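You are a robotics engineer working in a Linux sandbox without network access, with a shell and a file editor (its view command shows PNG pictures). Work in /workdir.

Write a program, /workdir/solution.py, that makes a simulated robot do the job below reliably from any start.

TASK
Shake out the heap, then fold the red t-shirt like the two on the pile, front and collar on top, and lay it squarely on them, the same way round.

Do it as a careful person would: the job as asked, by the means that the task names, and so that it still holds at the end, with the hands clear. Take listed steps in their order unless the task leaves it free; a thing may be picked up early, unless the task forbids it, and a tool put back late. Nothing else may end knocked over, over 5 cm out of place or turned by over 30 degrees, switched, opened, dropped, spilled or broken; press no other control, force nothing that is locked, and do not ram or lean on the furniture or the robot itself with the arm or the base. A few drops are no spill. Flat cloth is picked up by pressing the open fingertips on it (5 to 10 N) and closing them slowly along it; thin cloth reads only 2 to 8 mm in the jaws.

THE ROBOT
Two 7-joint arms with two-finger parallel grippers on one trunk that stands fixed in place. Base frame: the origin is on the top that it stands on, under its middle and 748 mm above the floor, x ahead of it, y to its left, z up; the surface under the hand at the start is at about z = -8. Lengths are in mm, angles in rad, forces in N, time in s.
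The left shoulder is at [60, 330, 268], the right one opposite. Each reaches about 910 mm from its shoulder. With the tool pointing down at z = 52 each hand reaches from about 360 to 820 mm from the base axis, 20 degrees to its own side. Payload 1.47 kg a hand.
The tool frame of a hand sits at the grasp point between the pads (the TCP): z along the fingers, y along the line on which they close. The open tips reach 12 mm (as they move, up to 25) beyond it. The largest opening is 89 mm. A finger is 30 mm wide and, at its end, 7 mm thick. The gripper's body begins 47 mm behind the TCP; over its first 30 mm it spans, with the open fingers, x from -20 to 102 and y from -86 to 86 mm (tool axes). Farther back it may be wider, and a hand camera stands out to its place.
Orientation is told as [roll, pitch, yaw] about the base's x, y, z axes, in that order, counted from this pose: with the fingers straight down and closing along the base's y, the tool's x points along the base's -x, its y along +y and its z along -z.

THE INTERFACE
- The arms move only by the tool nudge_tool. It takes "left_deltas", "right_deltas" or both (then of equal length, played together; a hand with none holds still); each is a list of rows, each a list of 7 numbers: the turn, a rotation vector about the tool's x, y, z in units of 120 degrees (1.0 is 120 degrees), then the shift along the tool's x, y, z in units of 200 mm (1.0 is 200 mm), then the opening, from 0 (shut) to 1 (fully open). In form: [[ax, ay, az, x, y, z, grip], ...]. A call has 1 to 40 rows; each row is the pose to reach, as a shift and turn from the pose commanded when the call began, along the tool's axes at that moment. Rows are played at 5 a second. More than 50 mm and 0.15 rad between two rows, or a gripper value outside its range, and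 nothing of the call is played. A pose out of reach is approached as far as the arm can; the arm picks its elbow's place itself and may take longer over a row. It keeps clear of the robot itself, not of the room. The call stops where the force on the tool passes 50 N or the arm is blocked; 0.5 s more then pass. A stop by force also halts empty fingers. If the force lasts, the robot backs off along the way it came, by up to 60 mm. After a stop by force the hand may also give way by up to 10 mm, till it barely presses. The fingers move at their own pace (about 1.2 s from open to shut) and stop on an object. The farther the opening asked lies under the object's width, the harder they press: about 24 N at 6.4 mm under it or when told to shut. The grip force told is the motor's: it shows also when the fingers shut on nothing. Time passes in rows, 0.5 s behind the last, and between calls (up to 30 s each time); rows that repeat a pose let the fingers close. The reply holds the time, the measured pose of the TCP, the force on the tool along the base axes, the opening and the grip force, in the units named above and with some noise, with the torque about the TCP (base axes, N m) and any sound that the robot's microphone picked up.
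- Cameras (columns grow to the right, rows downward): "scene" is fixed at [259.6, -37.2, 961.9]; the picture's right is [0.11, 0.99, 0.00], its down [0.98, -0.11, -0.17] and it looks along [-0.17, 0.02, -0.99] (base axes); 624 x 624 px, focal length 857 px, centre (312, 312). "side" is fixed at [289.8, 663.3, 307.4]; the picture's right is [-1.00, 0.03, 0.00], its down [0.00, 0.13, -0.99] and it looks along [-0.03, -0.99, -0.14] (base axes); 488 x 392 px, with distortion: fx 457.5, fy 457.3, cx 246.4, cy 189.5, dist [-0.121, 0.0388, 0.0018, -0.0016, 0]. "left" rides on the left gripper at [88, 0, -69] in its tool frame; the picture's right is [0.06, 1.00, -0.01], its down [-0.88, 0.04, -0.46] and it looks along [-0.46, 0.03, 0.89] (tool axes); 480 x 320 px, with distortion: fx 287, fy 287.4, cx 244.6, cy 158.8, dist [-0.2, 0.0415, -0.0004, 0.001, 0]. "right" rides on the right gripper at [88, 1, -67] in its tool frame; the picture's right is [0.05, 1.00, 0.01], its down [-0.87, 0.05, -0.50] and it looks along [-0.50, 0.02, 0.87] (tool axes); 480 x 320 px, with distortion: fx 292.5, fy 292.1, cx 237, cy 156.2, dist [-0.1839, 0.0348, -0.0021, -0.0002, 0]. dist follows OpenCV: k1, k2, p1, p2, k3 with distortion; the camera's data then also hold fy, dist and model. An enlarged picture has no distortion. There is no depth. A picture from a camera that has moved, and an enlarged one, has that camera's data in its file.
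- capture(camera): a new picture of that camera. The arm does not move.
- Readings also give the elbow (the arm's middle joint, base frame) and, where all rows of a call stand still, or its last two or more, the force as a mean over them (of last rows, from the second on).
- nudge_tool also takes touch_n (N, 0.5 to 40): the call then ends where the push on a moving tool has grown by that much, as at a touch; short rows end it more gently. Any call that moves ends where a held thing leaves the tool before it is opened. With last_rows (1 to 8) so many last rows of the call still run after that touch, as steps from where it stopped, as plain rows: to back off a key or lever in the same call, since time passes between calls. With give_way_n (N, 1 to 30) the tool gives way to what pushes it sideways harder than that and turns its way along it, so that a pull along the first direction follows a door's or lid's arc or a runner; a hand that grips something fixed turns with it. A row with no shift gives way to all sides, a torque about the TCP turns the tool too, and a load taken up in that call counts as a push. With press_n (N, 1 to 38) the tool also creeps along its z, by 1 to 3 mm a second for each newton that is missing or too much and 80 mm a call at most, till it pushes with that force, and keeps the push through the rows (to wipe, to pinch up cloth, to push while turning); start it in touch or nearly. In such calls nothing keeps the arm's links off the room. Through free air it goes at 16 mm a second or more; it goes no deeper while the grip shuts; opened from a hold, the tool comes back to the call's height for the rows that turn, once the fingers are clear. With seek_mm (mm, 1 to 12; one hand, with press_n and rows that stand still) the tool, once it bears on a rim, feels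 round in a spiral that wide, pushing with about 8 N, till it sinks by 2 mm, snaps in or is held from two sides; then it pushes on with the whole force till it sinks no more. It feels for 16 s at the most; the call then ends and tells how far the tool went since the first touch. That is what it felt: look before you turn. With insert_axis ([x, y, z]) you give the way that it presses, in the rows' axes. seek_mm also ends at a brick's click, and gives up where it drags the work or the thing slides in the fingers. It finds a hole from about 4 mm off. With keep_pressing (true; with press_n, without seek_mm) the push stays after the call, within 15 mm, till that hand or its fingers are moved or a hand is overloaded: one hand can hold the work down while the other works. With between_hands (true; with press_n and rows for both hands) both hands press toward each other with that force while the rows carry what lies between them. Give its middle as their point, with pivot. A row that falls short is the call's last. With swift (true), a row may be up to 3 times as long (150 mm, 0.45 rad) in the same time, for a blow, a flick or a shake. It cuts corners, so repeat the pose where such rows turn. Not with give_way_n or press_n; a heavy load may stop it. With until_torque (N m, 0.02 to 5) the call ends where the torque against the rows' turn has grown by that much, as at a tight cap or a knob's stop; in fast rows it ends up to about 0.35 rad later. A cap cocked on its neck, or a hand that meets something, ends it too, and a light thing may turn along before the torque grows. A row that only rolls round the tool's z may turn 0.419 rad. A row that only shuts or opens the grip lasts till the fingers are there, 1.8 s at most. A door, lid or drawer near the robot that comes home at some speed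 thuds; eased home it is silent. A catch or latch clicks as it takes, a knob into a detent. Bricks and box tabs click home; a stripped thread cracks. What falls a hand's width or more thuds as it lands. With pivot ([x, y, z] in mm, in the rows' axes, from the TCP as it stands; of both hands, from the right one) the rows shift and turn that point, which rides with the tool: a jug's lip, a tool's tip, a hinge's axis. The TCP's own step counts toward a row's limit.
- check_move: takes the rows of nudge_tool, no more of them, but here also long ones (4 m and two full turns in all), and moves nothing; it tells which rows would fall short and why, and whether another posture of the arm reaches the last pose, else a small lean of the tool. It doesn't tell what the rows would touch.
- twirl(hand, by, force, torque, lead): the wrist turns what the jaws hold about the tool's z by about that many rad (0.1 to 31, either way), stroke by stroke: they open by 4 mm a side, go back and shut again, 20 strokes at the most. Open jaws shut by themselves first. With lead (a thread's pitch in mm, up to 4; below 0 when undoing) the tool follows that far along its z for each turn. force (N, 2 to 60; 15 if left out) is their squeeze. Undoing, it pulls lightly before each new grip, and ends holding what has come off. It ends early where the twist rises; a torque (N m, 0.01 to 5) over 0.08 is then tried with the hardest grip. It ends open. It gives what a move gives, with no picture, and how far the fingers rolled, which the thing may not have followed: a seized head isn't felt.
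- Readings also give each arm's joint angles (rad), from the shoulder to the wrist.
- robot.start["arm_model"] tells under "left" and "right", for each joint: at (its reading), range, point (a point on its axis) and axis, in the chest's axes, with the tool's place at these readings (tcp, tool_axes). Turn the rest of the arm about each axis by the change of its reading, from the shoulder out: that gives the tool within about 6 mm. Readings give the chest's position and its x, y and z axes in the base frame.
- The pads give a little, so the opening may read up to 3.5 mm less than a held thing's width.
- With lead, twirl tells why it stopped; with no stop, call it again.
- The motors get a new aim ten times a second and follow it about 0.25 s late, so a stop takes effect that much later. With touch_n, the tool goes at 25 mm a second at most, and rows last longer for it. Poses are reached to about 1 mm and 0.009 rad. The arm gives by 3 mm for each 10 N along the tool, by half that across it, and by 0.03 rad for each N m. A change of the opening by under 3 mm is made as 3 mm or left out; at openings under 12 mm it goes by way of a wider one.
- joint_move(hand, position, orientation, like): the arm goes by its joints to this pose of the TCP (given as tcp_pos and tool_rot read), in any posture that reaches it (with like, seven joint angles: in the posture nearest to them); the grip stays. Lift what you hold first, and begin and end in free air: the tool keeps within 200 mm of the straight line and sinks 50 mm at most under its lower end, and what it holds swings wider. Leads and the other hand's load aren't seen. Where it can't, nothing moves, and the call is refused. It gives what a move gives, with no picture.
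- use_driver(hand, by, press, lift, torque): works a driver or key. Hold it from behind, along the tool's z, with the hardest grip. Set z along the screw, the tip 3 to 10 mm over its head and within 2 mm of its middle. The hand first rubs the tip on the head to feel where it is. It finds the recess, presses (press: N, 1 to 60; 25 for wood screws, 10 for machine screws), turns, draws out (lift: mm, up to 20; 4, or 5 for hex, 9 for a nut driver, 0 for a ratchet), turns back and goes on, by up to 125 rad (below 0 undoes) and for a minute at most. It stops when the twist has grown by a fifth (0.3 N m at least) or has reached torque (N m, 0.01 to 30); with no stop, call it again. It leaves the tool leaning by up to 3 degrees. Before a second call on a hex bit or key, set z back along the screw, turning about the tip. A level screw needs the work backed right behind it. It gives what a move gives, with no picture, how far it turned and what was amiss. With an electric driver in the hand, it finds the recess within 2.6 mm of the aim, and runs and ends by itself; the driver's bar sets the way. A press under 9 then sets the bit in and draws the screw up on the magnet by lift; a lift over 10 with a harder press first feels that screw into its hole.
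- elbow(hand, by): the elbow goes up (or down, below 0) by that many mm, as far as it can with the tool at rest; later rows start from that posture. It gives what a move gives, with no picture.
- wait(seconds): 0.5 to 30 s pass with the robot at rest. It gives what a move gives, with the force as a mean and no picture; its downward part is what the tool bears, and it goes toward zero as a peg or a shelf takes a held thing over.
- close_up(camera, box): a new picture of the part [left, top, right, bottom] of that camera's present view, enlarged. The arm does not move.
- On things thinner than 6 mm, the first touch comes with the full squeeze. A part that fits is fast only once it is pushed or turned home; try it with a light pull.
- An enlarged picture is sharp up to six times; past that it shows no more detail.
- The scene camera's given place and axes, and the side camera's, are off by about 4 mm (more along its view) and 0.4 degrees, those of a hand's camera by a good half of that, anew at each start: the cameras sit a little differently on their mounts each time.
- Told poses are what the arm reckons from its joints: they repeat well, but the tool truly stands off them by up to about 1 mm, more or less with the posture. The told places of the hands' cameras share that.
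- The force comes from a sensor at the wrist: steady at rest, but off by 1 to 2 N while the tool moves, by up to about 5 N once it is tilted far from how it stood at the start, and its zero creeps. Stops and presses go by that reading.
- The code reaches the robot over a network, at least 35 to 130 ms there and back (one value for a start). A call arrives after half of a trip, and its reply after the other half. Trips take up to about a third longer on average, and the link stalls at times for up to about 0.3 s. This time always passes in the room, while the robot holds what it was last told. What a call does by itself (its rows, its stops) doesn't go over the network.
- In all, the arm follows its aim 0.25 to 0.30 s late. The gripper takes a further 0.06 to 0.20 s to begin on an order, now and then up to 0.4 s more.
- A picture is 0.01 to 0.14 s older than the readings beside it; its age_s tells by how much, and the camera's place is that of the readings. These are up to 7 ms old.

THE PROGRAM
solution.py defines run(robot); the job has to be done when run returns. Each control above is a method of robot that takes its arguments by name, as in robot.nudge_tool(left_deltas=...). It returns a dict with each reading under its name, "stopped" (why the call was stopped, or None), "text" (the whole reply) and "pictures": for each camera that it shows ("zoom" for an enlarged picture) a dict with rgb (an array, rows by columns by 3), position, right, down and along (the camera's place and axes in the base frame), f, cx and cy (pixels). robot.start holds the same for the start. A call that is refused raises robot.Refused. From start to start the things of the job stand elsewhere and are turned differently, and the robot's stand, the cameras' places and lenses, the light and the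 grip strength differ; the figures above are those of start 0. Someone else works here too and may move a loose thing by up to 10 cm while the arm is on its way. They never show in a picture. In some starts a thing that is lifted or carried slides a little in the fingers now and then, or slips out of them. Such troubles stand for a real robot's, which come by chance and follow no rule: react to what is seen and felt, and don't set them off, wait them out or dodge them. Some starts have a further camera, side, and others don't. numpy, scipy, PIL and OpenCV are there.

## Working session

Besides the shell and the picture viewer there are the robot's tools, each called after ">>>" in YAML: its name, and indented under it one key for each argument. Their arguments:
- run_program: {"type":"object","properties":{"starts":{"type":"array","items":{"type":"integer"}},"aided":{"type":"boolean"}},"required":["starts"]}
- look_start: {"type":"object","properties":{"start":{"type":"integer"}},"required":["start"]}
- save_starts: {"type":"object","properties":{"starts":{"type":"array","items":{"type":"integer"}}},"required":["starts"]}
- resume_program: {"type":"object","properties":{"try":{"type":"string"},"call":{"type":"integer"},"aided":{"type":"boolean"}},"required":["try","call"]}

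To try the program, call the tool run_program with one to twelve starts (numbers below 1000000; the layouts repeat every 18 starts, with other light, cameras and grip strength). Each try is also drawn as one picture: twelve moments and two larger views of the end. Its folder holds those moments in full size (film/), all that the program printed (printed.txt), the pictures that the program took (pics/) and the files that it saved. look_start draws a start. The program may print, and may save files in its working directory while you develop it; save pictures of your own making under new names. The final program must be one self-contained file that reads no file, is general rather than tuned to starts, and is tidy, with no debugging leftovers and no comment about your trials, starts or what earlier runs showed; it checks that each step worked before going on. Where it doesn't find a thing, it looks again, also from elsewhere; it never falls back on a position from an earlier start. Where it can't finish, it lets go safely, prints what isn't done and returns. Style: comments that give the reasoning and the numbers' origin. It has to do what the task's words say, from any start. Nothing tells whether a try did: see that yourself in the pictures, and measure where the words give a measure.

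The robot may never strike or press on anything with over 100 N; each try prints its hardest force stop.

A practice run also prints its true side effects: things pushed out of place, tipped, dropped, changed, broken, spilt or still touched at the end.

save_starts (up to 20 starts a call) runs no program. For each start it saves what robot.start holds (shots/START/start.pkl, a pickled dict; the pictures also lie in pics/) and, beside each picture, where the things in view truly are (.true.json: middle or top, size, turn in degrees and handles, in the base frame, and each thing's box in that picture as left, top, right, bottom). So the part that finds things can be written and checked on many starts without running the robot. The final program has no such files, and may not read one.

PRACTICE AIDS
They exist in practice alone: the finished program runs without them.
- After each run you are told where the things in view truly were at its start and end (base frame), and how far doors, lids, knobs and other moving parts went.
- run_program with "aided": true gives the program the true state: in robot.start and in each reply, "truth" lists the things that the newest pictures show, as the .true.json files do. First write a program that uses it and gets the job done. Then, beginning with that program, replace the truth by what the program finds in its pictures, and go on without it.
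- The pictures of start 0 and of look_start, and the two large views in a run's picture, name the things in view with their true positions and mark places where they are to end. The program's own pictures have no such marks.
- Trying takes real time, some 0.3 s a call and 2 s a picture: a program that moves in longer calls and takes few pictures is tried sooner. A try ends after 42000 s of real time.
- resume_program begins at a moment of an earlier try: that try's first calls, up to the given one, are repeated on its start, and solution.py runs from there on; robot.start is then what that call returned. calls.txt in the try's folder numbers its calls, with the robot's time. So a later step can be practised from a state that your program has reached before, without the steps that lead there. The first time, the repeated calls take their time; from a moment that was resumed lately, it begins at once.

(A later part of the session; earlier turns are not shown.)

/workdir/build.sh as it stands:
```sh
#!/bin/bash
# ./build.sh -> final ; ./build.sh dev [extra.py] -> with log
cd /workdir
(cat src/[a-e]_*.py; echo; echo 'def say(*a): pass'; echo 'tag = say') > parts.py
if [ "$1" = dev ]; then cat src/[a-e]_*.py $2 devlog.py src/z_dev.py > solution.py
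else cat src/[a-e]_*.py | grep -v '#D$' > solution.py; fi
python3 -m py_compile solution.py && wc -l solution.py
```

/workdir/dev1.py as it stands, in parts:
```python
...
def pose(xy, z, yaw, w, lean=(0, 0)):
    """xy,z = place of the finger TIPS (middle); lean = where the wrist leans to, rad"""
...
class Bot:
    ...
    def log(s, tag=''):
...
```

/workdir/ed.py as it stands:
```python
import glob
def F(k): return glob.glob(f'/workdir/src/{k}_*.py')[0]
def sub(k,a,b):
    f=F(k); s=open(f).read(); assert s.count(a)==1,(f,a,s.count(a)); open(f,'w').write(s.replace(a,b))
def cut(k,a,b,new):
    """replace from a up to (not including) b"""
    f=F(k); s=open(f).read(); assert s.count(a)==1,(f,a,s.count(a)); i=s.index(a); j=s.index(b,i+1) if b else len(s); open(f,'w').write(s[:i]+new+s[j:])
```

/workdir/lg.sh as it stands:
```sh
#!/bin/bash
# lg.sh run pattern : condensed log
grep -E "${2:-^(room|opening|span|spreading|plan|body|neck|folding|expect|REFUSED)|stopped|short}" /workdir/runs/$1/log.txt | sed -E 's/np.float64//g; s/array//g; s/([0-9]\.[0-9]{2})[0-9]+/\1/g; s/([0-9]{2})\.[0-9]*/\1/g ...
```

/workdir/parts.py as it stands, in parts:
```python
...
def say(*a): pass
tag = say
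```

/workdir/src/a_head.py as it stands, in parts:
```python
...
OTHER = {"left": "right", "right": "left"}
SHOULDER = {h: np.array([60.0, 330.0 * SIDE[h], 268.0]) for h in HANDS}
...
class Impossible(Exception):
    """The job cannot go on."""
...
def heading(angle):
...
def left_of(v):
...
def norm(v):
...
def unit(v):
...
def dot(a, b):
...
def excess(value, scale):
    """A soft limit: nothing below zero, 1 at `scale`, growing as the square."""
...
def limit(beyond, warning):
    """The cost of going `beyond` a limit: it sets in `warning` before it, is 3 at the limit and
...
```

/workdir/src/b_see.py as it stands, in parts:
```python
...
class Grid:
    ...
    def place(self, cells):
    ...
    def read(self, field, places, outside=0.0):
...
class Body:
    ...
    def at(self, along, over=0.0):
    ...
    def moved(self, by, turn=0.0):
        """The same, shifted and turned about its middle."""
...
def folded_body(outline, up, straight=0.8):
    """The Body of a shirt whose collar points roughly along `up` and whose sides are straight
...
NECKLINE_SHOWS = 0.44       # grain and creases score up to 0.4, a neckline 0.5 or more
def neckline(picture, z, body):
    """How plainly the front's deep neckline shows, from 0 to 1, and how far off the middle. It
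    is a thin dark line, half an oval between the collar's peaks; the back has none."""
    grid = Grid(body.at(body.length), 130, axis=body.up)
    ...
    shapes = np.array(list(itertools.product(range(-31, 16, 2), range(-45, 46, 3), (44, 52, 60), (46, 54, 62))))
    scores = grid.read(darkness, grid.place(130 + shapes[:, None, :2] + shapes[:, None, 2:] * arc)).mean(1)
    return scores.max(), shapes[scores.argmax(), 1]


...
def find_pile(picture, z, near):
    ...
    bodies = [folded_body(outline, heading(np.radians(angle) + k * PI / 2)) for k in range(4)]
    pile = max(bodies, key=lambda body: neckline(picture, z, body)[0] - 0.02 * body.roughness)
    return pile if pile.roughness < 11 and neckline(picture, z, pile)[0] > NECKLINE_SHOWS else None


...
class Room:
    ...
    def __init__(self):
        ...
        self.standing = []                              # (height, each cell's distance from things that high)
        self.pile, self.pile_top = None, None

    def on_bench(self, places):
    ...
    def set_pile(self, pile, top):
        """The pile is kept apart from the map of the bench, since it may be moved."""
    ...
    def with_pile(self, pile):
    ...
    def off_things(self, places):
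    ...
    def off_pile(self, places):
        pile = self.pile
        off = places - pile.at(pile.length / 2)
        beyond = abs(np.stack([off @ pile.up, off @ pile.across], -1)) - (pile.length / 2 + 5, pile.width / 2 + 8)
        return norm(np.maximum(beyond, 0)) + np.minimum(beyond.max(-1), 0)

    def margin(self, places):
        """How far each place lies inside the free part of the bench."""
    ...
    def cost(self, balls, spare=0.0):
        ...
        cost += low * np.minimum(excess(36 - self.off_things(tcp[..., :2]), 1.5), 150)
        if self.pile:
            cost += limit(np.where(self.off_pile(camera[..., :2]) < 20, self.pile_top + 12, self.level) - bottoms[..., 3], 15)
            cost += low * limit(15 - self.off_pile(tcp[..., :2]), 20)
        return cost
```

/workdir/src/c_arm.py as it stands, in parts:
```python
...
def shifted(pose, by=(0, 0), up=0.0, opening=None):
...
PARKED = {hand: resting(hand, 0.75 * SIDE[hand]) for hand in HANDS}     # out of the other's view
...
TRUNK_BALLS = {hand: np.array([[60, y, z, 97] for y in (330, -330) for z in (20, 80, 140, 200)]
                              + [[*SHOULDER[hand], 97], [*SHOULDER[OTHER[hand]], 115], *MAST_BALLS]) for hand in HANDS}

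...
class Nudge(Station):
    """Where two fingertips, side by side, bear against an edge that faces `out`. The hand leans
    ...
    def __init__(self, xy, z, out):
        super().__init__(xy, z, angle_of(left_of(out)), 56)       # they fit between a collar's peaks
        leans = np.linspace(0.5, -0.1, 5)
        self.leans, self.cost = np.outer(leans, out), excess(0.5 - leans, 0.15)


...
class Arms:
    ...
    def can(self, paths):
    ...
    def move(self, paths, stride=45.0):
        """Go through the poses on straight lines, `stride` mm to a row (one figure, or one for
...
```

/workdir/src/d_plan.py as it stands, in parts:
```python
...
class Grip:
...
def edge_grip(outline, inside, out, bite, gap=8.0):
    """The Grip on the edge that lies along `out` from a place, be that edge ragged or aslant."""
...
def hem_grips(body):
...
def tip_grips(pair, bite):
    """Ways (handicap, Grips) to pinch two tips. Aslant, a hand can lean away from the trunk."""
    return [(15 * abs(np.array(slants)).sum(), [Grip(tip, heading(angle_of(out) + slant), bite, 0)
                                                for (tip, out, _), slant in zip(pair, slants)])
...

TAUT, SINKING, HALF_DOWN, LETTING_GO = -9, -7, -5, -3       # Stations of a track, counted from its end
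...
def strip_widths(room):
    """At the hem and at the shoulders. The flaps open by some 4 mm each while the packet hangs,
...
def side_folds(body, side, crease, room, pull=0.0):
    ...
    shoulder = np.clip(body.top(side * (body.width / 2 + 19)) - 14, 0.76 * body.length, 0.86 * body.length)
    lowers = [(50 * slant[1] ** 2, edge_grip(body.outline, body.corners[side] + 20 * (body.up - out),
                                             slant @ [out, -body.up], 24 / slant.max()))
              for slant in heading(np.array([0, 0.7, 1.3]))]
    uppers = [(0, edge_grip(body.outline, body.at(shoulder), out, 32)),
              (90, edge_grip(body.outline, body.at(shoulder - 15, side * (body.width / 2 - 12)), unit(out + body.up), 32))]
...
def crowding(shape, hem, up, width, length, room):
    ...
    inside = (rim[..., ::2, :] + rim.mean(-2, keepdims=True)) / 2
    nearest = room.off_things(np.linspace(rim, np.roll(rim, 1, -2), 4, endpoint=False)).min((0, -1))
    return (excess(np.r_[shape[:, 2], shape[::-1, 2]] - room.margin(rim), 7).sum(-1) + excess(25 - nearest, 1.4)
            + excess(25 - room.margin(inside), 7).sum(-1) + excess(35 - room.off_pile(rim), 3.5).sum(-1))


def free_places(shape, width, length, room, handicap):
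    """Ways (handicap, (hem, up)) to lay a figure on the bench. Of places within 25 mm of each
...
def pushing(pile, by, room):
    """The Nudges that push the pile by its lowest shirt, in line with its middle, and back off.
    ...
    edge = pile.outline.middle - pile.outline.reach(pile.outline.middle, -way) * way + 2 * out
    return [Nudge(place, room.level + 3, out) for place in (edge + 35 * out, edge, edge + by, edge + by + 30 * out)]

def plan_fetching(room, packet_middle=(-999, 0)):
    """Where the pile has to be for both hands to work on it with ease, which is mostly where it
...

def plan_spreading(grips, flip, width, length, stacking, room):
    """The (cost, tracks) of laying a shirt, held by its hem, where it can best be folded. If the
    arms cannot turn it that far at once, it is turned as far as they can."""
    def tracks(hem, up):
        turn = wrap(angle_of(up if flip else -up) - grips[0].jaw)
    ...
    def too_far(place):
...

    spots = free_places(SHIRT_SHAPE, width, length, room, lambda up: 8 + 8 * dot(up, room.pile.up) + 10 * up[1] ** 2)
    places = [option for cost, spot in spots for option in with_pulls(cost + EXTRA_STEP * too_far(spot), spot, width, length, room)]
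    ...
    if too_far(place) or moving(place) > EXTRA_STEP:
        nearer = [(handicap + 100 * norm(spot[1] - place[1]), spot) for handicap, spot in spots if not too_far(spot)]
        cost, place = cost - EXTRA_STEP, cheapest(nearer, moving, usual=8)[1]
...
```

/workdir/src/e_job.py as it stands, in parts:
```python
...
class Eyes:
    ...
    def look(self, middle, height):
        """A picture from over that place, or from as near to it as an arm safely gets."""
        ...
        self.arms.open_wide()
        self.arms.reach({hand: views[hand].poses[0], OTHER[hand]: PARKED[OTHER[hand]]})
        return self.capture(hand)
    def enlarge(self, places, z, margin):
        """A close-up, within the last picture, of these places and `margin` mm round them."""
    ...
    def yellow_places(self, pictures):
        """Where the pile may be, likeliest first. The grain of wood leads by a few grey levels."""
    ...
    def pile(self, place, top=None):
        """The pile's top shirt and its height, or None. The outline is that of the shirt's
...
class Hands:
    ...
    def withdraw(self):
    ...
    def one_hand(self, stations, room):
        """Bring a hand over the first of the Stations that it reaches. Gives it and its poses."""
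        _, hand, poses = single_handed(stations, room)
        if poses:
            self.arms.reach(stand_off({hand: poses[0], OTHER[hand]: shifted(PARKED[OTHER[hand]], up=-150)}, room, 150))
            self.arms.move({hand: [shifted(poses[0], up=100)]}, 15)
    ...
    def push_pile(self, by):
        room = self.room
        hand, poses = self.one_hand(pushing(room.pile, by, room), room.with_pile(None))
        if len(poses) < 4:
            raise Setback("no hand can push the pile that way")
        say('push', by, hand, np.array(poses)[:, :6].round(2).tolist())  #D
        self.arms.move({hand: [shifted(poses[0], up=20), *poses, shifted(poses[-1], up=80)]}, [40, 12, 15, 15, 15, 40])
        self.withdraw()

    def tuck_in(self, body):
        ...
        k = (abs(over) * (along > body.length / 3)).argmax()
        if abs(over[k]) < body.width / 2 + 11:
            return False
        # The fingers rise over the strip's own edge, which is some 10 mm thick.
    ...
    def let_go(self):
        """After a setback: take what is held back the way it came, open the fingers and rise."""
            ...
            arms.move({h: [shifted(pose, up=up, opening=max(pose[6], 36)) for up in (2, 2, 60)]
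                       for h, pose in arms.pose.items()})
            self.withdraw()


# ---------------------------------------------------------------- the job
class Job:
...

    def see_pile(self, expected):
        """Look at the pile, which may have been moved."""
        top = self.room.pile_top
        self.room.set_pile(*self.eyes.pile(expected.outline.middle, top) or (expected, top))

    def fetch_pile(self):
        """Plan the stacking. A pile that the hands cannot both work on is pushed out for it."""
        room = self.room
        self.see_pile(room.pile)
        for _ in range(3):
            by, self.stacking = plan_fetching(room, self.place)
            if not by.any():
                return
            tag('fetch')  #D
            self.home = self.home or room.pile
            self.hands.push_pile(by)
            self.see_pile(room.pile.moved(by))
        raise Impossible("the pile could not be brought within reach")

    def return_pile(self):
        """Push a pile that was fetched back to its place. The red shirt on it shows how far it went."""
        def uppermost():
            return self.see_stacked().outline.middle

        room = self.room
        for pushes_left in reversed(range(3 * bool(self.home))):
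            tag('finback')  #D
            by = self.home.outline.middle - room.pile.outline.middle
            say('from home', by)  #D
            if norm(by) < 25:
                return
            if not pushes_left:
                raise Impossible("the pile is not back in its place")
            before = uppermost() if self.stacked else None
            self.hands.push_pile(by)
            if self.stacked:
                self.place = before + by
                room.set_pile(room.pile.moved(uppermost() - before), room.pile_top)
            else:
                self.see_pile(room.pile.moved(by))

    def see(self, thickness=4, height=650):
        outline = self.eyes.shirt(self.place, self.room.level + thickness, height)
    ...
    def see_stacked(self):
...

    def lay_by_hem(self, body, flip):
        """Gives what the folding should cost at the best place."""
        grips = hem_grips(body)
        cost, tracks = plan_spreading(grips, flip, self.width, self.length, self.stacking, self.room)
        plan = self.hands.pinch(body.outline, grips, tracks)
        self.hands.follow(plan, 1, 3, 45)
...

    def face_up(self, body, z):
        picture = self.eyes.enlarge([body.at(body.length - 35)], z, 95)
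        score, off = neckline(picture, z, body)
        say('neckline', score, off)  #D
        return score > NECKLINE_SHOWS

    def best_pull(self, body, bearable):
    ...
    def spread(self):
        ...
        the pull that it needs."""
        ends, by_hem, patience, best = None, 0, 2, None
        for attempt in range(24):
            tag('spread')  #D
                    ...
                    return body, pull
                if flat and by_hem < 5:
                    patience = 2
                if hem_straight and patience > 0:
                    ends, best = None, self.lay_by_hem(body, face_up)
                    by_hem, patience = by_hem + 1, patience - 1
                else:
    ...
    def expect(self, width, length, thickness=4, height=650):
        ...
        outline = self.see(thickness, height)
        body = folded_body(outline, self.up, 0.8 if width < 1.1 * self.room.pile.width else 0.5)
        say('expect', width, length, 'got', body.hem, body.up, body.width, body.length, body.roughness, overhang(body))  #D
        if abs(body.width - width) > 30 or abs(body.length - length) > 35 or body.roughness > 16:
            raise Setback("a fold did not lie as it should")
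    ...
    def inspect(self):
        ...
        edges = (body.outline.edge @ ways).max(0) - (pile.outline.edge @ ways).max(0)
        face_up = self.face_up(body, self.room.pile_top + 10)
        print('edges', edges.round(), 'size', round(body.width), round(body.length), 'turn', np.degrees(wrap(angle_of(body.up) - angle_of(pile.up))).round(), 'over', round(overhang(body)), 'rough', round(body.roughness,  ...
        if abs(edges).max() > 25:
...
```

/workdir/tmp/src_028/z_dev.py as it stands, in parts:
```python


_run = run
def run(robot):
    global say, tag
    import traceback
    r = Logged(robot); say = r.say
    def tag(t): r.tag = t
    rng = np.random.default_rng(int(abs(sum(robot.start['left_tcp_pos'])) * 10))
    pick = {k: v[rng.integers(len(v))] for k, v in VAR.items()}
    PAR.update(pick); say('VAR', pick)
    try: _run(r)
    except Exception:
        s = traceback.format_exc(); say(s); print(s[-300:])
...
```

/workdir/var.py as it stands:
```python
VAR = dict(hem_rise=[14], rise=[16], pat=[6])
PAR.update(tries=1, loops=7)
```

```bash
cd /workdir && cat > an9.py <<'E'
import glob,re,numpy as np,sys
for d in sorted(sum((glob.glob('runs/'+g) for g in sys.argv[1].split(',')),[]),key=lambda d:int(d.split('start')[1].split('_')[0])%18):
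    try: L=open(d+'/log.txt').read().split('\n')
    except Exception: continue
    n=int(d.split('start')[1].split('_')[0]); out=[]; on=False
    for l in L:
        if l.startswith('expect'):
            t=l.replace('[',' ').replace(']',' ').split(); on=True
            if float(t[1])<300: out.append(f'w{float(t[8])-float(t[1]):+.0f} l{float(t[9])-float(t[2]):+.0f} r{float(t[10]):.0f} o{float(t[11]):.0f};')
        elif l.startswith('plan') and on:
            c=l.split()[1]; p=eval(l[l.index('{'):]); s=max(abs(v[0][3]-v[1][3]) for v in p.values()); out.append(f'[{c} s{s:.1f}]')
        elif l.startswith('tuck'): out.append('TUCK')
        elif l.startswith('carry'): break
    print(n,n%18,' '.join(out))
E
python3 an9.py '02[0369]_*'
```

```text
324 0 [11 s0.0] w-2 l-1 r3 o37; [6 s0.0] w-9 l-2 r3 o3; [11 s0.0] w-5 l-9 r2 o4; [56 s0.6]
360 0 [4 s0.0] w+3 l-10 r4 o80; [5 s0.0] w+1 l-2 r3 o4; [20 s0.0] w+3 l+1 r3 o4;
325 1 [5 s0.0] w+5 l-7 r4 o79; [7 s0.0] w+1 l-3 r6 o22; TUCK w+1 l-4 r3 o3; [20 s0.0] w+7 l-3 r4 o4; [17 s0.1]
361 1 [13 s0.0] w+3 l-4 r5 o39; [9 s0.0] w-9 l-4 r3 o3; [18 s0.0] w-8 l-6 r3 o3;
362 2 [5 s0.0] w-0 l+2 r3 o29; [7 s0.0] w-4 l-0 r3 o5; [38 s0.0] w-2 l+1 r4 o3;
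326 2 [5 s0.0] w-2 l+0 r3 o34; [8 s0.0] w-9 l-4 r3 o5; [40 s0.0] w-7 l+7 r3 o4; [34 s0.1]
399 3 [7 s0.0] w-1 l-0 r3 o27; [11 s0.0] w-4 l+0 r3 o4; [37 s0.0] w+2 l+6 r4 o3;
400 4 [11 s0.0] w+4 l+6 r3 o79; [11 s0.0] w-6 l+2 r3 o5; [51 s0.0] w-1 l-4 r3 o4;
401 5 [5 s0.0] w-4 l-4 r3 o33; [6 s0.0] w+6 l-8 r4 o7; [33 s0.0] w+14 l-7 r3 o2;
330 6 [6 s0.0] w+4 l+0 r3 o32; [11 s1.3] w-13 l-9 r6 o9; [13 s0.0] w-7 l-13 r4 o3; [41 s2.7]
402 6 [6 s0.0] w+3 l+6 r3 o34; [11 s0.0] w-8 l-0 r3 o4; [23 s0.0] w-8 l-8 r2 o2;
366 6 [6 s0.0] w-0 l+4 r3 o43; [9 s1.3] w-6 l-2 r9 o6; [14 s0.0] w-3 l+6 r1 o2;
403 7 [5 s0.0] w+8 l+2 r3 o30; [7 s0.0] w+1 l-2 r3 o3; [28 s0.0] w+1 l-5 r4 o5;
331 7 [6 s0.0] w-1 l+1 r3 o47; [8 s0.0] w-5 l+0 r3 o5; [35 s0.0] w+1 l+9 r3 o6; [38 s0.2]
368 8 [12 s0.0] w+4 l-2 r7 o44; [4 s0.0] w+2 l+4 r7 o6; [87 s0.0] w+1 l+8 r4 o9;
332 8 
404 8 [7 s0.0] w-3 l-2 r2 o27; [5 s0.0] w-2 l-10 r3 o6; [46 s0.0] w+5 l-6 r5 o4;
333 9 
369 9 [8 s0.0] w-12 l+2 r3 o50; [54 s0.0] w+2 l+2 r4 o4; [18 s0.0] w+1 l-5 r2 o3;
405 9 [9 s0.0] w-1 l+4 r4 o44; [12 s0.0] w+1 l-4 r4 o3; [17 s0.0] w+4 l-7 r3 o3;
334 10 
460 10 [24 s0.8] w+1 l+4 r3 o61; [58 s0.0] w-4 l+0 r6 o7; [413 s0.0]
442 10 [34 s0.8] w-7 l-4 r3 o57; [12 s0.0] w-2 l-8 r5 o20; TUCK w-7 l-6 r4 o14; TUCK w-6 l-6 r3 o9; [73 s0.0]
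406 10 [12 s0.8] w-3 l+6 r4 o38; [106 s0.8] w-7 l+8 r4 o7; [126 s0.0] w-6 l+7 r3 o8;
478 10 [16 s0.0] w-6 l-6 r2 o44; [17 s0.0] w+0 l-6 r5 o7; [247 s0.0]
370 10 [374 s0.8] [375 s0.8]
424 10 
388 10 [23 s0.8] w+6 l+0 r3 o76; [12 s0.8] w-5 l-2 r6 o22; TUCK TUCK [34 s0.0] w-2 l-2 r5 o15;
407 11 [10 s0.0] w-5 l-8 r5 o39; [14 s1.3] w-6 l-10 r4 o3; [57 s0.0] w-2 l-7 r3 o2;
425 11 [10 s0.0] w-6 l-8 r5 o29; [13 s1.3] w-28 l-6 r11 o12; TUCK w-29 l-6 r10 o12; TUCK w-30 l-8 r10 o10; [42 s0.0] w-17 l-10 r9 o5;
335 11 [12 s0.0] [13 s0.0] w+4 l-3 r4 o88; [11 s0.0] w-0 l-7 r4 o21; TUCK w-0 l-7 r4 o18; TUCK w+0 l-7 r4 o18; [51 s0.0] w+7 l+10 r5 o8; [46 s1.5]
371 11 [9 s0.0] w-8 l-8 r3 o40; [7 s0.0] w-6 l-6 r3 o2; [44 s0.0] w-2 l-9 r2 o2;
336 12 [6 s0.0] w+3 l+0 r4 o47; [7 s0.0] w-2 l-1 r3 o4; [44 s0.0] w+2 l+4 r2 o3; [25 s0.5]
408 12 [6 s0.0] w+2 l+4 r3 o34; [8 s0.0] w-7 l+2 r3 o4; [51 s0.0] w-2 l+3 r2 o3;
481 13 [12 s0.0] w+3 l-6 r5 o51; [12 s0.0] w+0 l-4 r5 o5; [54 s0.0] w+1 l+0 r4 o5;
373 13 [7 s0.0]
409 13 [11 s0.0] w+15 l+2 r3 o44; [12 s0.0]
427 13 
463 13 [12 s0.0] w-1 l+2 r2 o39; [10 s0.0] w-0 l+4 r6 o5; [52 s0.0] w+1 l+15 r5 o5;
445 13 [10 s0.0] w-2 l+4 r3 o33; [12 s0.0] w-7 l+2 r3 o3; [43 s0.0] w-3 l+10 r3 o3;
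391 13 [6 s0.0] w+8 l+6 r3 o58; [10 s0.0] w-9 l+4 r3 o3; [54 s0.0] w-8 l+11 r6 o8;
338 14 [6 s0.0] w+5 l+1 r3 o66; [11 s0.0] w-5 l+7 r4 o9; [35 s0.0] w-0 l+7 r4 o2; [40 s0.1]
410 14 [5 s0.0] w-1 l+14 r3 o39; [9 s0.0] w-5 l+16 r3 o8; [32 s0.0] w-1 l+13 r6 o4;
411 15 [7 s0.0] w+3 l+8 r3 o70; [5 s0.0] w-8 l+2 r3 o4; [31 s0.0] w-6 l+1 r4 o4;
412 16 [11 s0.0] w+4 l-4 r5 o46; [11 s0.0] w-7 l-4 r3 o5; [39 s0.0] w-6 l-3 r3 o4;
376 16 [8 s0.0] w+1 l-10 r6 o23; [12 s0.0] w-1 l-6 r5 o8; [38 s0.0] w+5 l+3 r2 o2;
341 17 [6 s0.0] w+0 l+0 r4 o62; [9 s0.0] w-5 l+2 r4 o7; [35 s0.0] w-1 l+5 r3 o2; [32 s1.6]
413 17 [8 s0.0] w-10 l-6 r2 o41; [11 s0.0] w-8 l-6 r3 o4; [44 s0.0] w-7 l-3 r5 o5;
```

```bash
cd /workdir && cp -r src tmp/src_029 && cat > tmp/e1.py <<'E'
from ed import *
sub('b','''        if self.pile:
            cost += limit(np.where(self.off_pile(camera[..., :2]) < 20, self.pile_top + 12, self.level) - bottoms[..., 3], 15)
            cost += low * limit(15 - self.off_pile(tcp[..., :2]), 20)
        return cost
''','''        cost += low * limit(15 - self.off_pile(tcp[..., :2]), 20)
        return cost + limit(np.where(self.off_pile(camera[..., :2]) < 20, self.pile_top + 12, self.level) - bottoms[..., 3], 15)
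''')
sub('b','''        self.pile, self.pile_top = None, None
''','''        self.pile, self.pile_top = None, 0.0
''')
sub('b','''        pile = self.pile
        off = places''','''        pile = self.pile
        if pile is None:
            return np.full(np.shape(places)[:-1], np.inf)
        off = places''')
sub('c','''[*SHOULDER[OTHER[hand]], 115]''','''[*SHOULDER[OTHER[hand]], 121]''')
sub('c','''        leans = np.linspace(0.5, -0.1, 5)
        self.leans, self.cost = np.outer(leans, out), excess(0.5 - leans, 0.15)
''','''        leans = np.array(list(itertools.product(np.linspace(0.8, -0.1, 7), (0, 0.08, -0.08))))
        self.leans, self.cost = leans @ [out, left_of(out)], excess(abs(leans - (0.8, 0)), (0.25, 0.05)).sum(1)
''')
sub('d','''    return [Nudge(place, room.level + 3, out) for place in (edge + 35 * out, edge, edge + by, edge + by + 30 * out)]''',
'''    return [Nudge(edge + share * by + off * out, room.level + 3 + up, out) for share, off, up in (
        (0, 35, 20), (0, 35, 0), (0, 0, 0), (0.33, 0, 0), (0.67, 0, 0), (1, 0, 0), (1, 35, 0), (1, 45, 80))]''')
sub('e','''        room = self.room
        hand, poses = self.one_hand(pushing(room.pile, by, room), room.with_pile(None))
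        if len(poses) < 4:
''','''        nudges = pushing(self.room.pile, by, self.room)
        hand, poses = self.one_hand(nudges, self.room.with_pile(None))
        if len(poses) < len(nudges):
''')
sub('e','''        self.arms.move({hand: [shifted(poses[0], up=20), *poses, shifted(poses[-1], up=80)]}, [40, 12, 15, 15, 15, 40])
''','''        self.arms.move({hand: poses}, 15)
''')
sub('e','''        """Bring a hand over the first of the Stations that it reaches. Gives it and its poses."""''',
'''        """Bring a hand over the first of the Stations that it reaches. Gives it and its poses. The
        other hand waits high up, which sets its upper arm upright and out of the way."""''')
sub('e','''OTHER[hand]: shifted(PARKED[OTHER[hand]], up=-150)}''','''OTHER[hand]: PARKED[OTHER[hand]]}''')
sub('e','''                       for h, pose in arms.pose.items()})
            self.withdraw()
''','''                       for h, pose in arms.pose.items()})
        with contextlib.suppress(Setback, arms.robot.Refused):
            self.withdraw()
''')
cut('e','    def see_pile(self, expected):','    def see(self, thickness','''    def see_pile(self, expected):
        """Look at the pile, which may have been moved, and if it is not there, round about."""
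        def places():
            yield expected.outline.middle
            yield from eyes.yellow_places([eyes.look(expected.outline.middle, 650)])

        eyes, top = self.eyes, self.room.pile_top
        self.room.set_pile(*next(filter(None, (eyes.pile(place, top) for place in places())), (expected, top)))

    def shift_pile(self, by):
        """Push the pile and look how far it went. If the red shirt hides it, that shirt shows it."""
        room = self.room
        before = self.see_stacked().outline.middle if self.stacked else None
        try:
            self.hands.push_pile(by)
        except Setback as setback:
            print(f"The push was broken off: {setback}.")
            self.hands.let_go()
        if self.stacked:
            self.place = before + by
            room.set_pile(room.pile.moved(self.see_stacked().outline.middle - before), room.pile_top)
        else:
            self.see_pile(room.pile.moved(by))

    def fetch_pile(self):
        """Plan the stacking. A pile that the hands cannot both work on is pushed out for it."""
        self.see_pile(self.room.pile)
        for _ in range(4):
            by, self.stacking = plan_fetching(self.room, self.place)
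            if not by.any():
                return
            tag('fetch')  #D
            self.home = self.home or self.room.pile
            self.shift_pile(by)
        raise Impossible("the pile could not be brought within reach")

    def return_pile(self):
        """Push a pile that was fetched back to its place."""
        for pushes_left in reversed(range(4 * bool(self.home))):
            tag('finback')  #D
            by = self.home.outline.middle - self.room.pile.outline.middle
            say('from home', by)  #D
            if norm(by) < 25:
                return
            if not pushes_left:
                raise Impossible("the pile is not back in its place")
            self.shift_pile(by)

''')
sub('d','''    lowers = [(50 * slant[1] ** 2, edge_grip(body.outline, body.corners[side] + 20 * (body.up - out),
                                             slant @ [out, -body.up], 24 / slant.max()))
              for slant in heading(np.array([0, 0.7, 1.3]))]
''','''    lowers = [(handicap, edge_grip(body.outline, body.corners[side] + 20 * (body.up - out),
                                   heading(slant) @ [out, -body.up], 24 / heading(slant).max()))
              for slant, handicap in ((0, 0), (0.7, 22), (1.2, 110))]
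''')
sub('d','''can lean
    another way, and so reach farther."""''','''can lean
    another way, and so reach farther, but it twists the flap."""''')
sub('d','''    return (excess(np.r_[shape[:, 2], shape[::-1, 2]] - room.margin(rim), 7).sum(-1) + excess(25 - nearest, 1.4)
''','''    return (excess(np.r_[shape[:, 2], shape[::-1, 2]] - room.margin(rim), 7).sum(-1) + excess(25 - nearest, 1.4) + excess(-8 - on_feet, 2)
''')
sub('d','''    nearest = room.off_things(np.linspace(rim, np.roll(rim, 1, -2), 4, endpoint=False)).min((0, -1))
''','''    fine = np.linspace(rim, np.roll(rim, 1, -2), 4, endpoint=False)
    nearest, on_feet = (off(fine).min((0, -1)) for off in (room.off_things, off_feet))
''')
E
PYTHONPATH=. python3 tmp/e1.py && ./build.sh dev var.py && OMP_NUM_THREADS=1 timeout 570 python3 t4.py 424 442 460 478 406 425 407 366
```

```text
2189 solution.py
442/10 by [160.  20.] stack 22 (0, 0, 40) 51s | open 48 [ 453. -180.] 180 67s | spread 598 (lay 39 fold [ 19.  44. 109.  46.] crowd 11) [390.  38.] -90 pull 55 247s
424/10 by [140. -20.] stack 21 (0, 0, 40) 55s | open 41 [ 463. -180.] 180 70s | spread 573 (lay 23 fold [ 20. 133.  18.  31.] crowd 101) [ 495. -102.] -170 pull 30 264s
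460/10 by [160.  20.] stack 23 (0, 0, 40) 53s | open 34 [ 453. -190.] 180 64s | spread 463 (lay 28 fold [ 19. 121.  14.  33.] crowd 64) [ 505. -112.] -170 pull 30 176s
478/10 by [160.  20.] stack 22 (0, 0, 40) 54s | open 45 [ 463. -180.] 180 71s | spread 483 (lay 26 fold [ 19. 133.  14.  32.] crowd 68) [ 505. -112.] -170 pull 30 205s
```

```bash
cd /workdir && for n in 460 478; do ./lg.sh 029_start$n '^(goal|spreading|plan|body|folding|opening)|check.*short|let_go<spread' 250 | head -14 | cut -c1-250; echo; done
```

```text
body None False False
opening 35 [ 493,-190 ],[-1.,0.] 177
opening 35 [ 493,-190 ],[-1.,0.] 177
plan 34 {'left': [[96,-107,-3.68,0.81,-0.1,-0.11,42],[203,18,2.32,-0.04,0.3,-0.01,0.0]],'right': [[246,-256,-3.68,3.41,0.29,0.08,42],[203,-398,2.32,2.57,0.53,0.55,0.0]]}
opening 51 [352,-52],[-0.64,-0.77] 468
body [377,-69],[-0.64,-0.77],322,290,3.49,34,[287,290,292,289,287,287,290,285,285,284,281,270,298] False False
goal 486 [ 456,-299],[-0.77,0.64],0
plan 22 {'left': [[258,12,-3.68,2.45,-0.0,0.0,32],[534,-170,2.32,0.87,-0.38,-0.07,0.0]],'right': [[482,-168,-3.68,5.59,-0.12,0.1,33],[345,-400,2.32,4.01,0.1,0.11,0.0]]}
body [ 463,-309],[-0.77,0.64],327,444,2.75,-4.0,[365,390,404,419,433,436,432,438,431,418,401,385,359] True False
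folding cost 556 0
goal 578 [295,64],[ 0.34,-0.94],80
spreading False 428 [504,-65],[-0.94,-0.34]
[3184s t=276] let_go<spread<work | l [242 499 466] F[0.2,-0.2,-0.2] w88 el[ 12 290 559] j7 0.0 | r [227 -87 605] F[0.8,0.0,0.5] w88 el[ 68 -267 559] j7 1.9
[3192s t=277] withdraw<let_go<spread<work | l [162 499 465] F[-0.2,-0.1,0.0] w88 el[-27 261 544] j7 -0.1 | r [ 227 -167 604] F[0.8,-0.1,0.6] w88 el[ 54 -351 565] j7 1.8

body None False False
opening 45 [ 504,-180 ],[-1.,0.] 177
opening 45 [ 504,-180 ],[-1.,0.] 177
plan 37 {'left': [[102,-112,-3.31,0.81,-0.1,-0.11,42],[212,28,2.69,-0.02,0.15,-0.0,0.0]],'right': [[250,-261,-3.31,3.35,0.29,0.06,42],[212,-388,2.69,2.52,0.44,0.61,0.0]]}
opening 32 [ 507,-124],[-0.98,-0.17] 401
body [435,-82],[-0.97,-0.26],320,278,5.59,29,[263,286,270,271,271,268,267,270,275,279,276,276,282] False False
goal 454 [515,-92],[-0.98,-0.17],0
plan 28 {'left': [[385,52,-3.31,1.83,-0.0,0.0,35],[466,49,2.69,1.75,0.0,0.0,0.0]],'right': [[459,-224,-3.31,4.97,-0.04,0.14,33],[520,-241,2.69,4.89,-0.32,0.4,0.0]]}
body [519 ,-92],[-0.98,-0.19],322,437,2.78,17,[-99,391,400,410,419,436,427,421,423,413,400,387,373] True False
folding cost 606 30
goal 576 [515,-92],[-0.98,-0.17],0
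spreading False 426 [505,-75],[-0.94,-0.34]
[2625s t=275] let_go<spread<work | l [242 500 465] F[-0.1,-0.4,0.1] w88 el[ 12 291 559] j7 0.0 | r [ 339 -219 610] F[0.5,0.0,0.6] w88 el[ 120 -333 560] j7 -1.7
[2627s t=277] withdraw<let_go<spread<work | l [162 499 465] F[0.3,-0.2,0.4] w88 el[-26 262 545] j7 -0.1 | r [ 283 -163 611] F[0.2,0.5,0.2] w88 el[ 57 -328 566] j7 -1.6
```

```bash
cd /workdir && for d in runs/02[0369]_* runs/019_*; do echo -n "${d##*start}: $(grep '^neckline' $d/log.txt | awk '{printf "%.2f ", $2}'); "; done; echo
```

```text
324: 0.29 12.25 ; 325: 1.72 4.91 ; 326: 0.01 5.47 ; 330: 0.48 3.87 ; 331: -0.22 2.68 ; 332: ; 333: ; 334: ; 335: -0.07 7.70 ; 336: -0.04 3.58 ; 338: 0.03 8.07 ; 341: 0.23 3.78 ; 360: 0.28 5.89 ; 361: 0.32 2.84 ; 362: 0.19 3.91 ; 366: -0.17 1.72 ; 368: 0.14 4.71 ; 369: -0.02 9.84 ; 370: -0.22 ; 371: 0.65 ; 373: -0.18 ; 376: 0.47 2.80 ; 388: 0.79 4.09 ; 391: -0.32 2.75 ; 399: 0.24 0.62 ; 400: 0.28 0.86 ; 401: 0.47 0.71 0.26 0.55 ; 403: 0.35 0.66 ; 406: 0.27 0.24 0.49 ; 407: 0.25 0.78 ; 408: 0.24 0.54 ; 409: 0.30 ; 410: 0.28 0.87 ; 411: 0.21 0.23 0.77 ; 413: 0.40 0.51 ; 427: 0.74 ; 402: 0.27 0.46 ; 404: 0.22 0.63 ; 405: 0.27 0.75 ; 412: 0.24 0.62 ; 424: ; 425: 0.31 0.42 ; 442: 0.24 ; 445: 0.24 0.54 ; 460: 0.27 0.24 ; 463: 0.27 0.64 ; 478: 0.26 0.27 ; 481: 0.24 0.53 ; 306: 0.22 7.66 ; 307: 0.36 3.19 ; 308: 1.20 3.62 ; 310: 0.01 3.56 ; 311: 0.16 3.90 ; 313: 1.25 4.61 ; 314: 0.21 ; 315: -0.86 0.70 0.61 ; 316: ; 317: 0.68 8.12 ; 320: 0.68 5.65 ; 323: 0.03 3.34 ; 
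```

```bash
cd /workdir && cat > tmp/e2.py <<'E'
from ed import *
sub('d','''def plan_spreading(grips, flip, width, length, stacking, room):
    """The (cost, tracks) of laying a shirt, held by its hem, where it can best be folded. If the
    arms cannot turn it that far at once, it is turned as far as they can."""
''','''def plan_spreading(grips, flip, width, length, stacking, room, spoilt=()):
    """The (cost, tracks) of laying a shirt, held by its hem, where it can best be folded, and
    rather not along a way in which it has landed `spoilt`. If the arms cannot turn it that far at
    once, it is turned as far as they can."""
    def handicap(up):
        return 8 + 8 * dot(up, room.pile.up) + 10 * up[1] ** 2 + 50 * sum(norm(up - way) < 0.1 for way in spoilt)

''')
sub('d','''room, lambda up: 8 + 8 * dot(up, room.pile.up) + 10 * up[1] ** 2)''','''room, handicap)''')
sub('d','''nearer = [(handicap + 100 * norm(spot[1] - place[1]), spot) for handicap, spot in spots if not too_far(spot)]''','''nearer = [(own + 100 * norm(spot[1] - place[1]), spot) for own, spot in spots if not too_far(spot)]''')
sub('e','''    def lay_by_hem(self, body, flip):
        """Gives what the folding should cost at the best place."""
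        grips = hem_grips(body)
        cost, tracks = plan_spreading(grips, flip, self.width, self.length, self.stacking, self.room)
''','''    def lay_by_hem(self, body, flip, spoilt):
        """Gives what the folding should cost at the best place."""
        grips = hem_grips(body)
        cost, tracks = plan_spreading(grips, flip, self.width, self.length, self.stacking, self.room, spoilt)
        self.up = unit(tracks[0][SINKING].pose[:2] - tracks[0][LETTING_GO].pose[:2])
''')
sub('e','''        ends, by_hem, patience, best = None, 0, 2, None
''','''        ends, by_hem, patience, best, spoilt = None, 0, 2, None, []
''')
sub('e','''                if flat and by_hem < 5:
                    patience = 2
''','''                if flat and by_hem < 5:
                    patience = 2
                if best and by_hem and not flat:
                    spoilt.append(self.up)
''')
sub('e','self.lay_by_hem(body, face_up)','self.lay_by_hem(body, face_up, spoilt)')
sub('e','''    def face_up(self, body, z):
        picture = self.eyes.enlarge([body.at(body.length - 35)], z, 95)
        score, off = neckline(picture, z, body)
        say('neckline', score, off)  #D
        return score > NECKLINE_SHOWS
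''','''    def face_up(self, body, z, least=NECKLINE_SHOWS):
        picture = self.eyes.enlarge([body.at(body.length - 35)], z, 95)
        say('neckline', neckline(picture, z, body))  #D
        return neckline(picture, z, body) > least
''')
sub('e','''        face_up = self.face_up(body, self.room.pile_top + 10)
''','''        # It was seen to lie face down before it was turned over, so a faint neckline will do.
        face_up = self.face_up(body, self.room.pile_top + 10, 0.8 * NECKLINE_SHOWS)
''')
sub('b','''from 0 to 1, and how far off the middle. It
    is a thin dark line, half an oval between the collar's peaks; the back has none."""''','''from 0 to 1. It is a thin dark line, half an
    oval between the collar's peaks; the back has none."""''')
sub('b','''    scores = grid.read(darkness, grid.place(130 + shapes[:, None, :2] + shapes[:, None, 2:] * arc)).mean(1)
    return scores.max(), shapes[scores.argmax(), 1]
''','''    return grid.read(darkness, grid.place(130 + shapes[:, None, :2] + shapes[:, None, 2:] * arc)).mean(1).max()
''')
sub('b','neckline(picture, z, body)[0] - 0.02','neckline(picture, z, body) - 0.02')
sub('b','neckline(picture, z, pile)[0] > NECK','neckline(picture, z, pile) > NECK')
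sub('e','''        if abs(over[k]) < body.width / 2 + 11:
''','''        if abs(over[k]) < max(body.width, strip_widths(self.room)[0]) / 2 + 11:
''')
sub('e','''        body = folded_body(outline, self.up, 0.8 if width < 1.1 * self.room.pile.width else 0.5)
''','''        sides_in = width < 1.1 * self.room.pile.width       # then the width is final
        body = folded_body(outline, self.up, 0.8 if sides_in else 0.5)
''')
sub('e','''abs(body.width - width) > 30 or abs''','''abs(body.width - width) > (24 if sides_in else 30) or abs''')
E
PYTHONPATH=. python3 tmp/e2.py && sed -i 's/PAR.update(tries=1, loops=7)/PAR.update(tries=2, loops=9)/' var.py && ./build.sh dev var.py && OMP_NUM_THREADS=1 timeout 500 python3 fake2.py 2>&1 | tail -5
```

```text
2196 solution.py
   route right [3, 6, 6, 6, 9]
neckline 0.8948322226957156
edges [-18.  20.  21.  10.] size 200 224 turn -3.0 over 10 rough 7.7 True
The red shirt lies folded on the pile.
98.62975454330444
```

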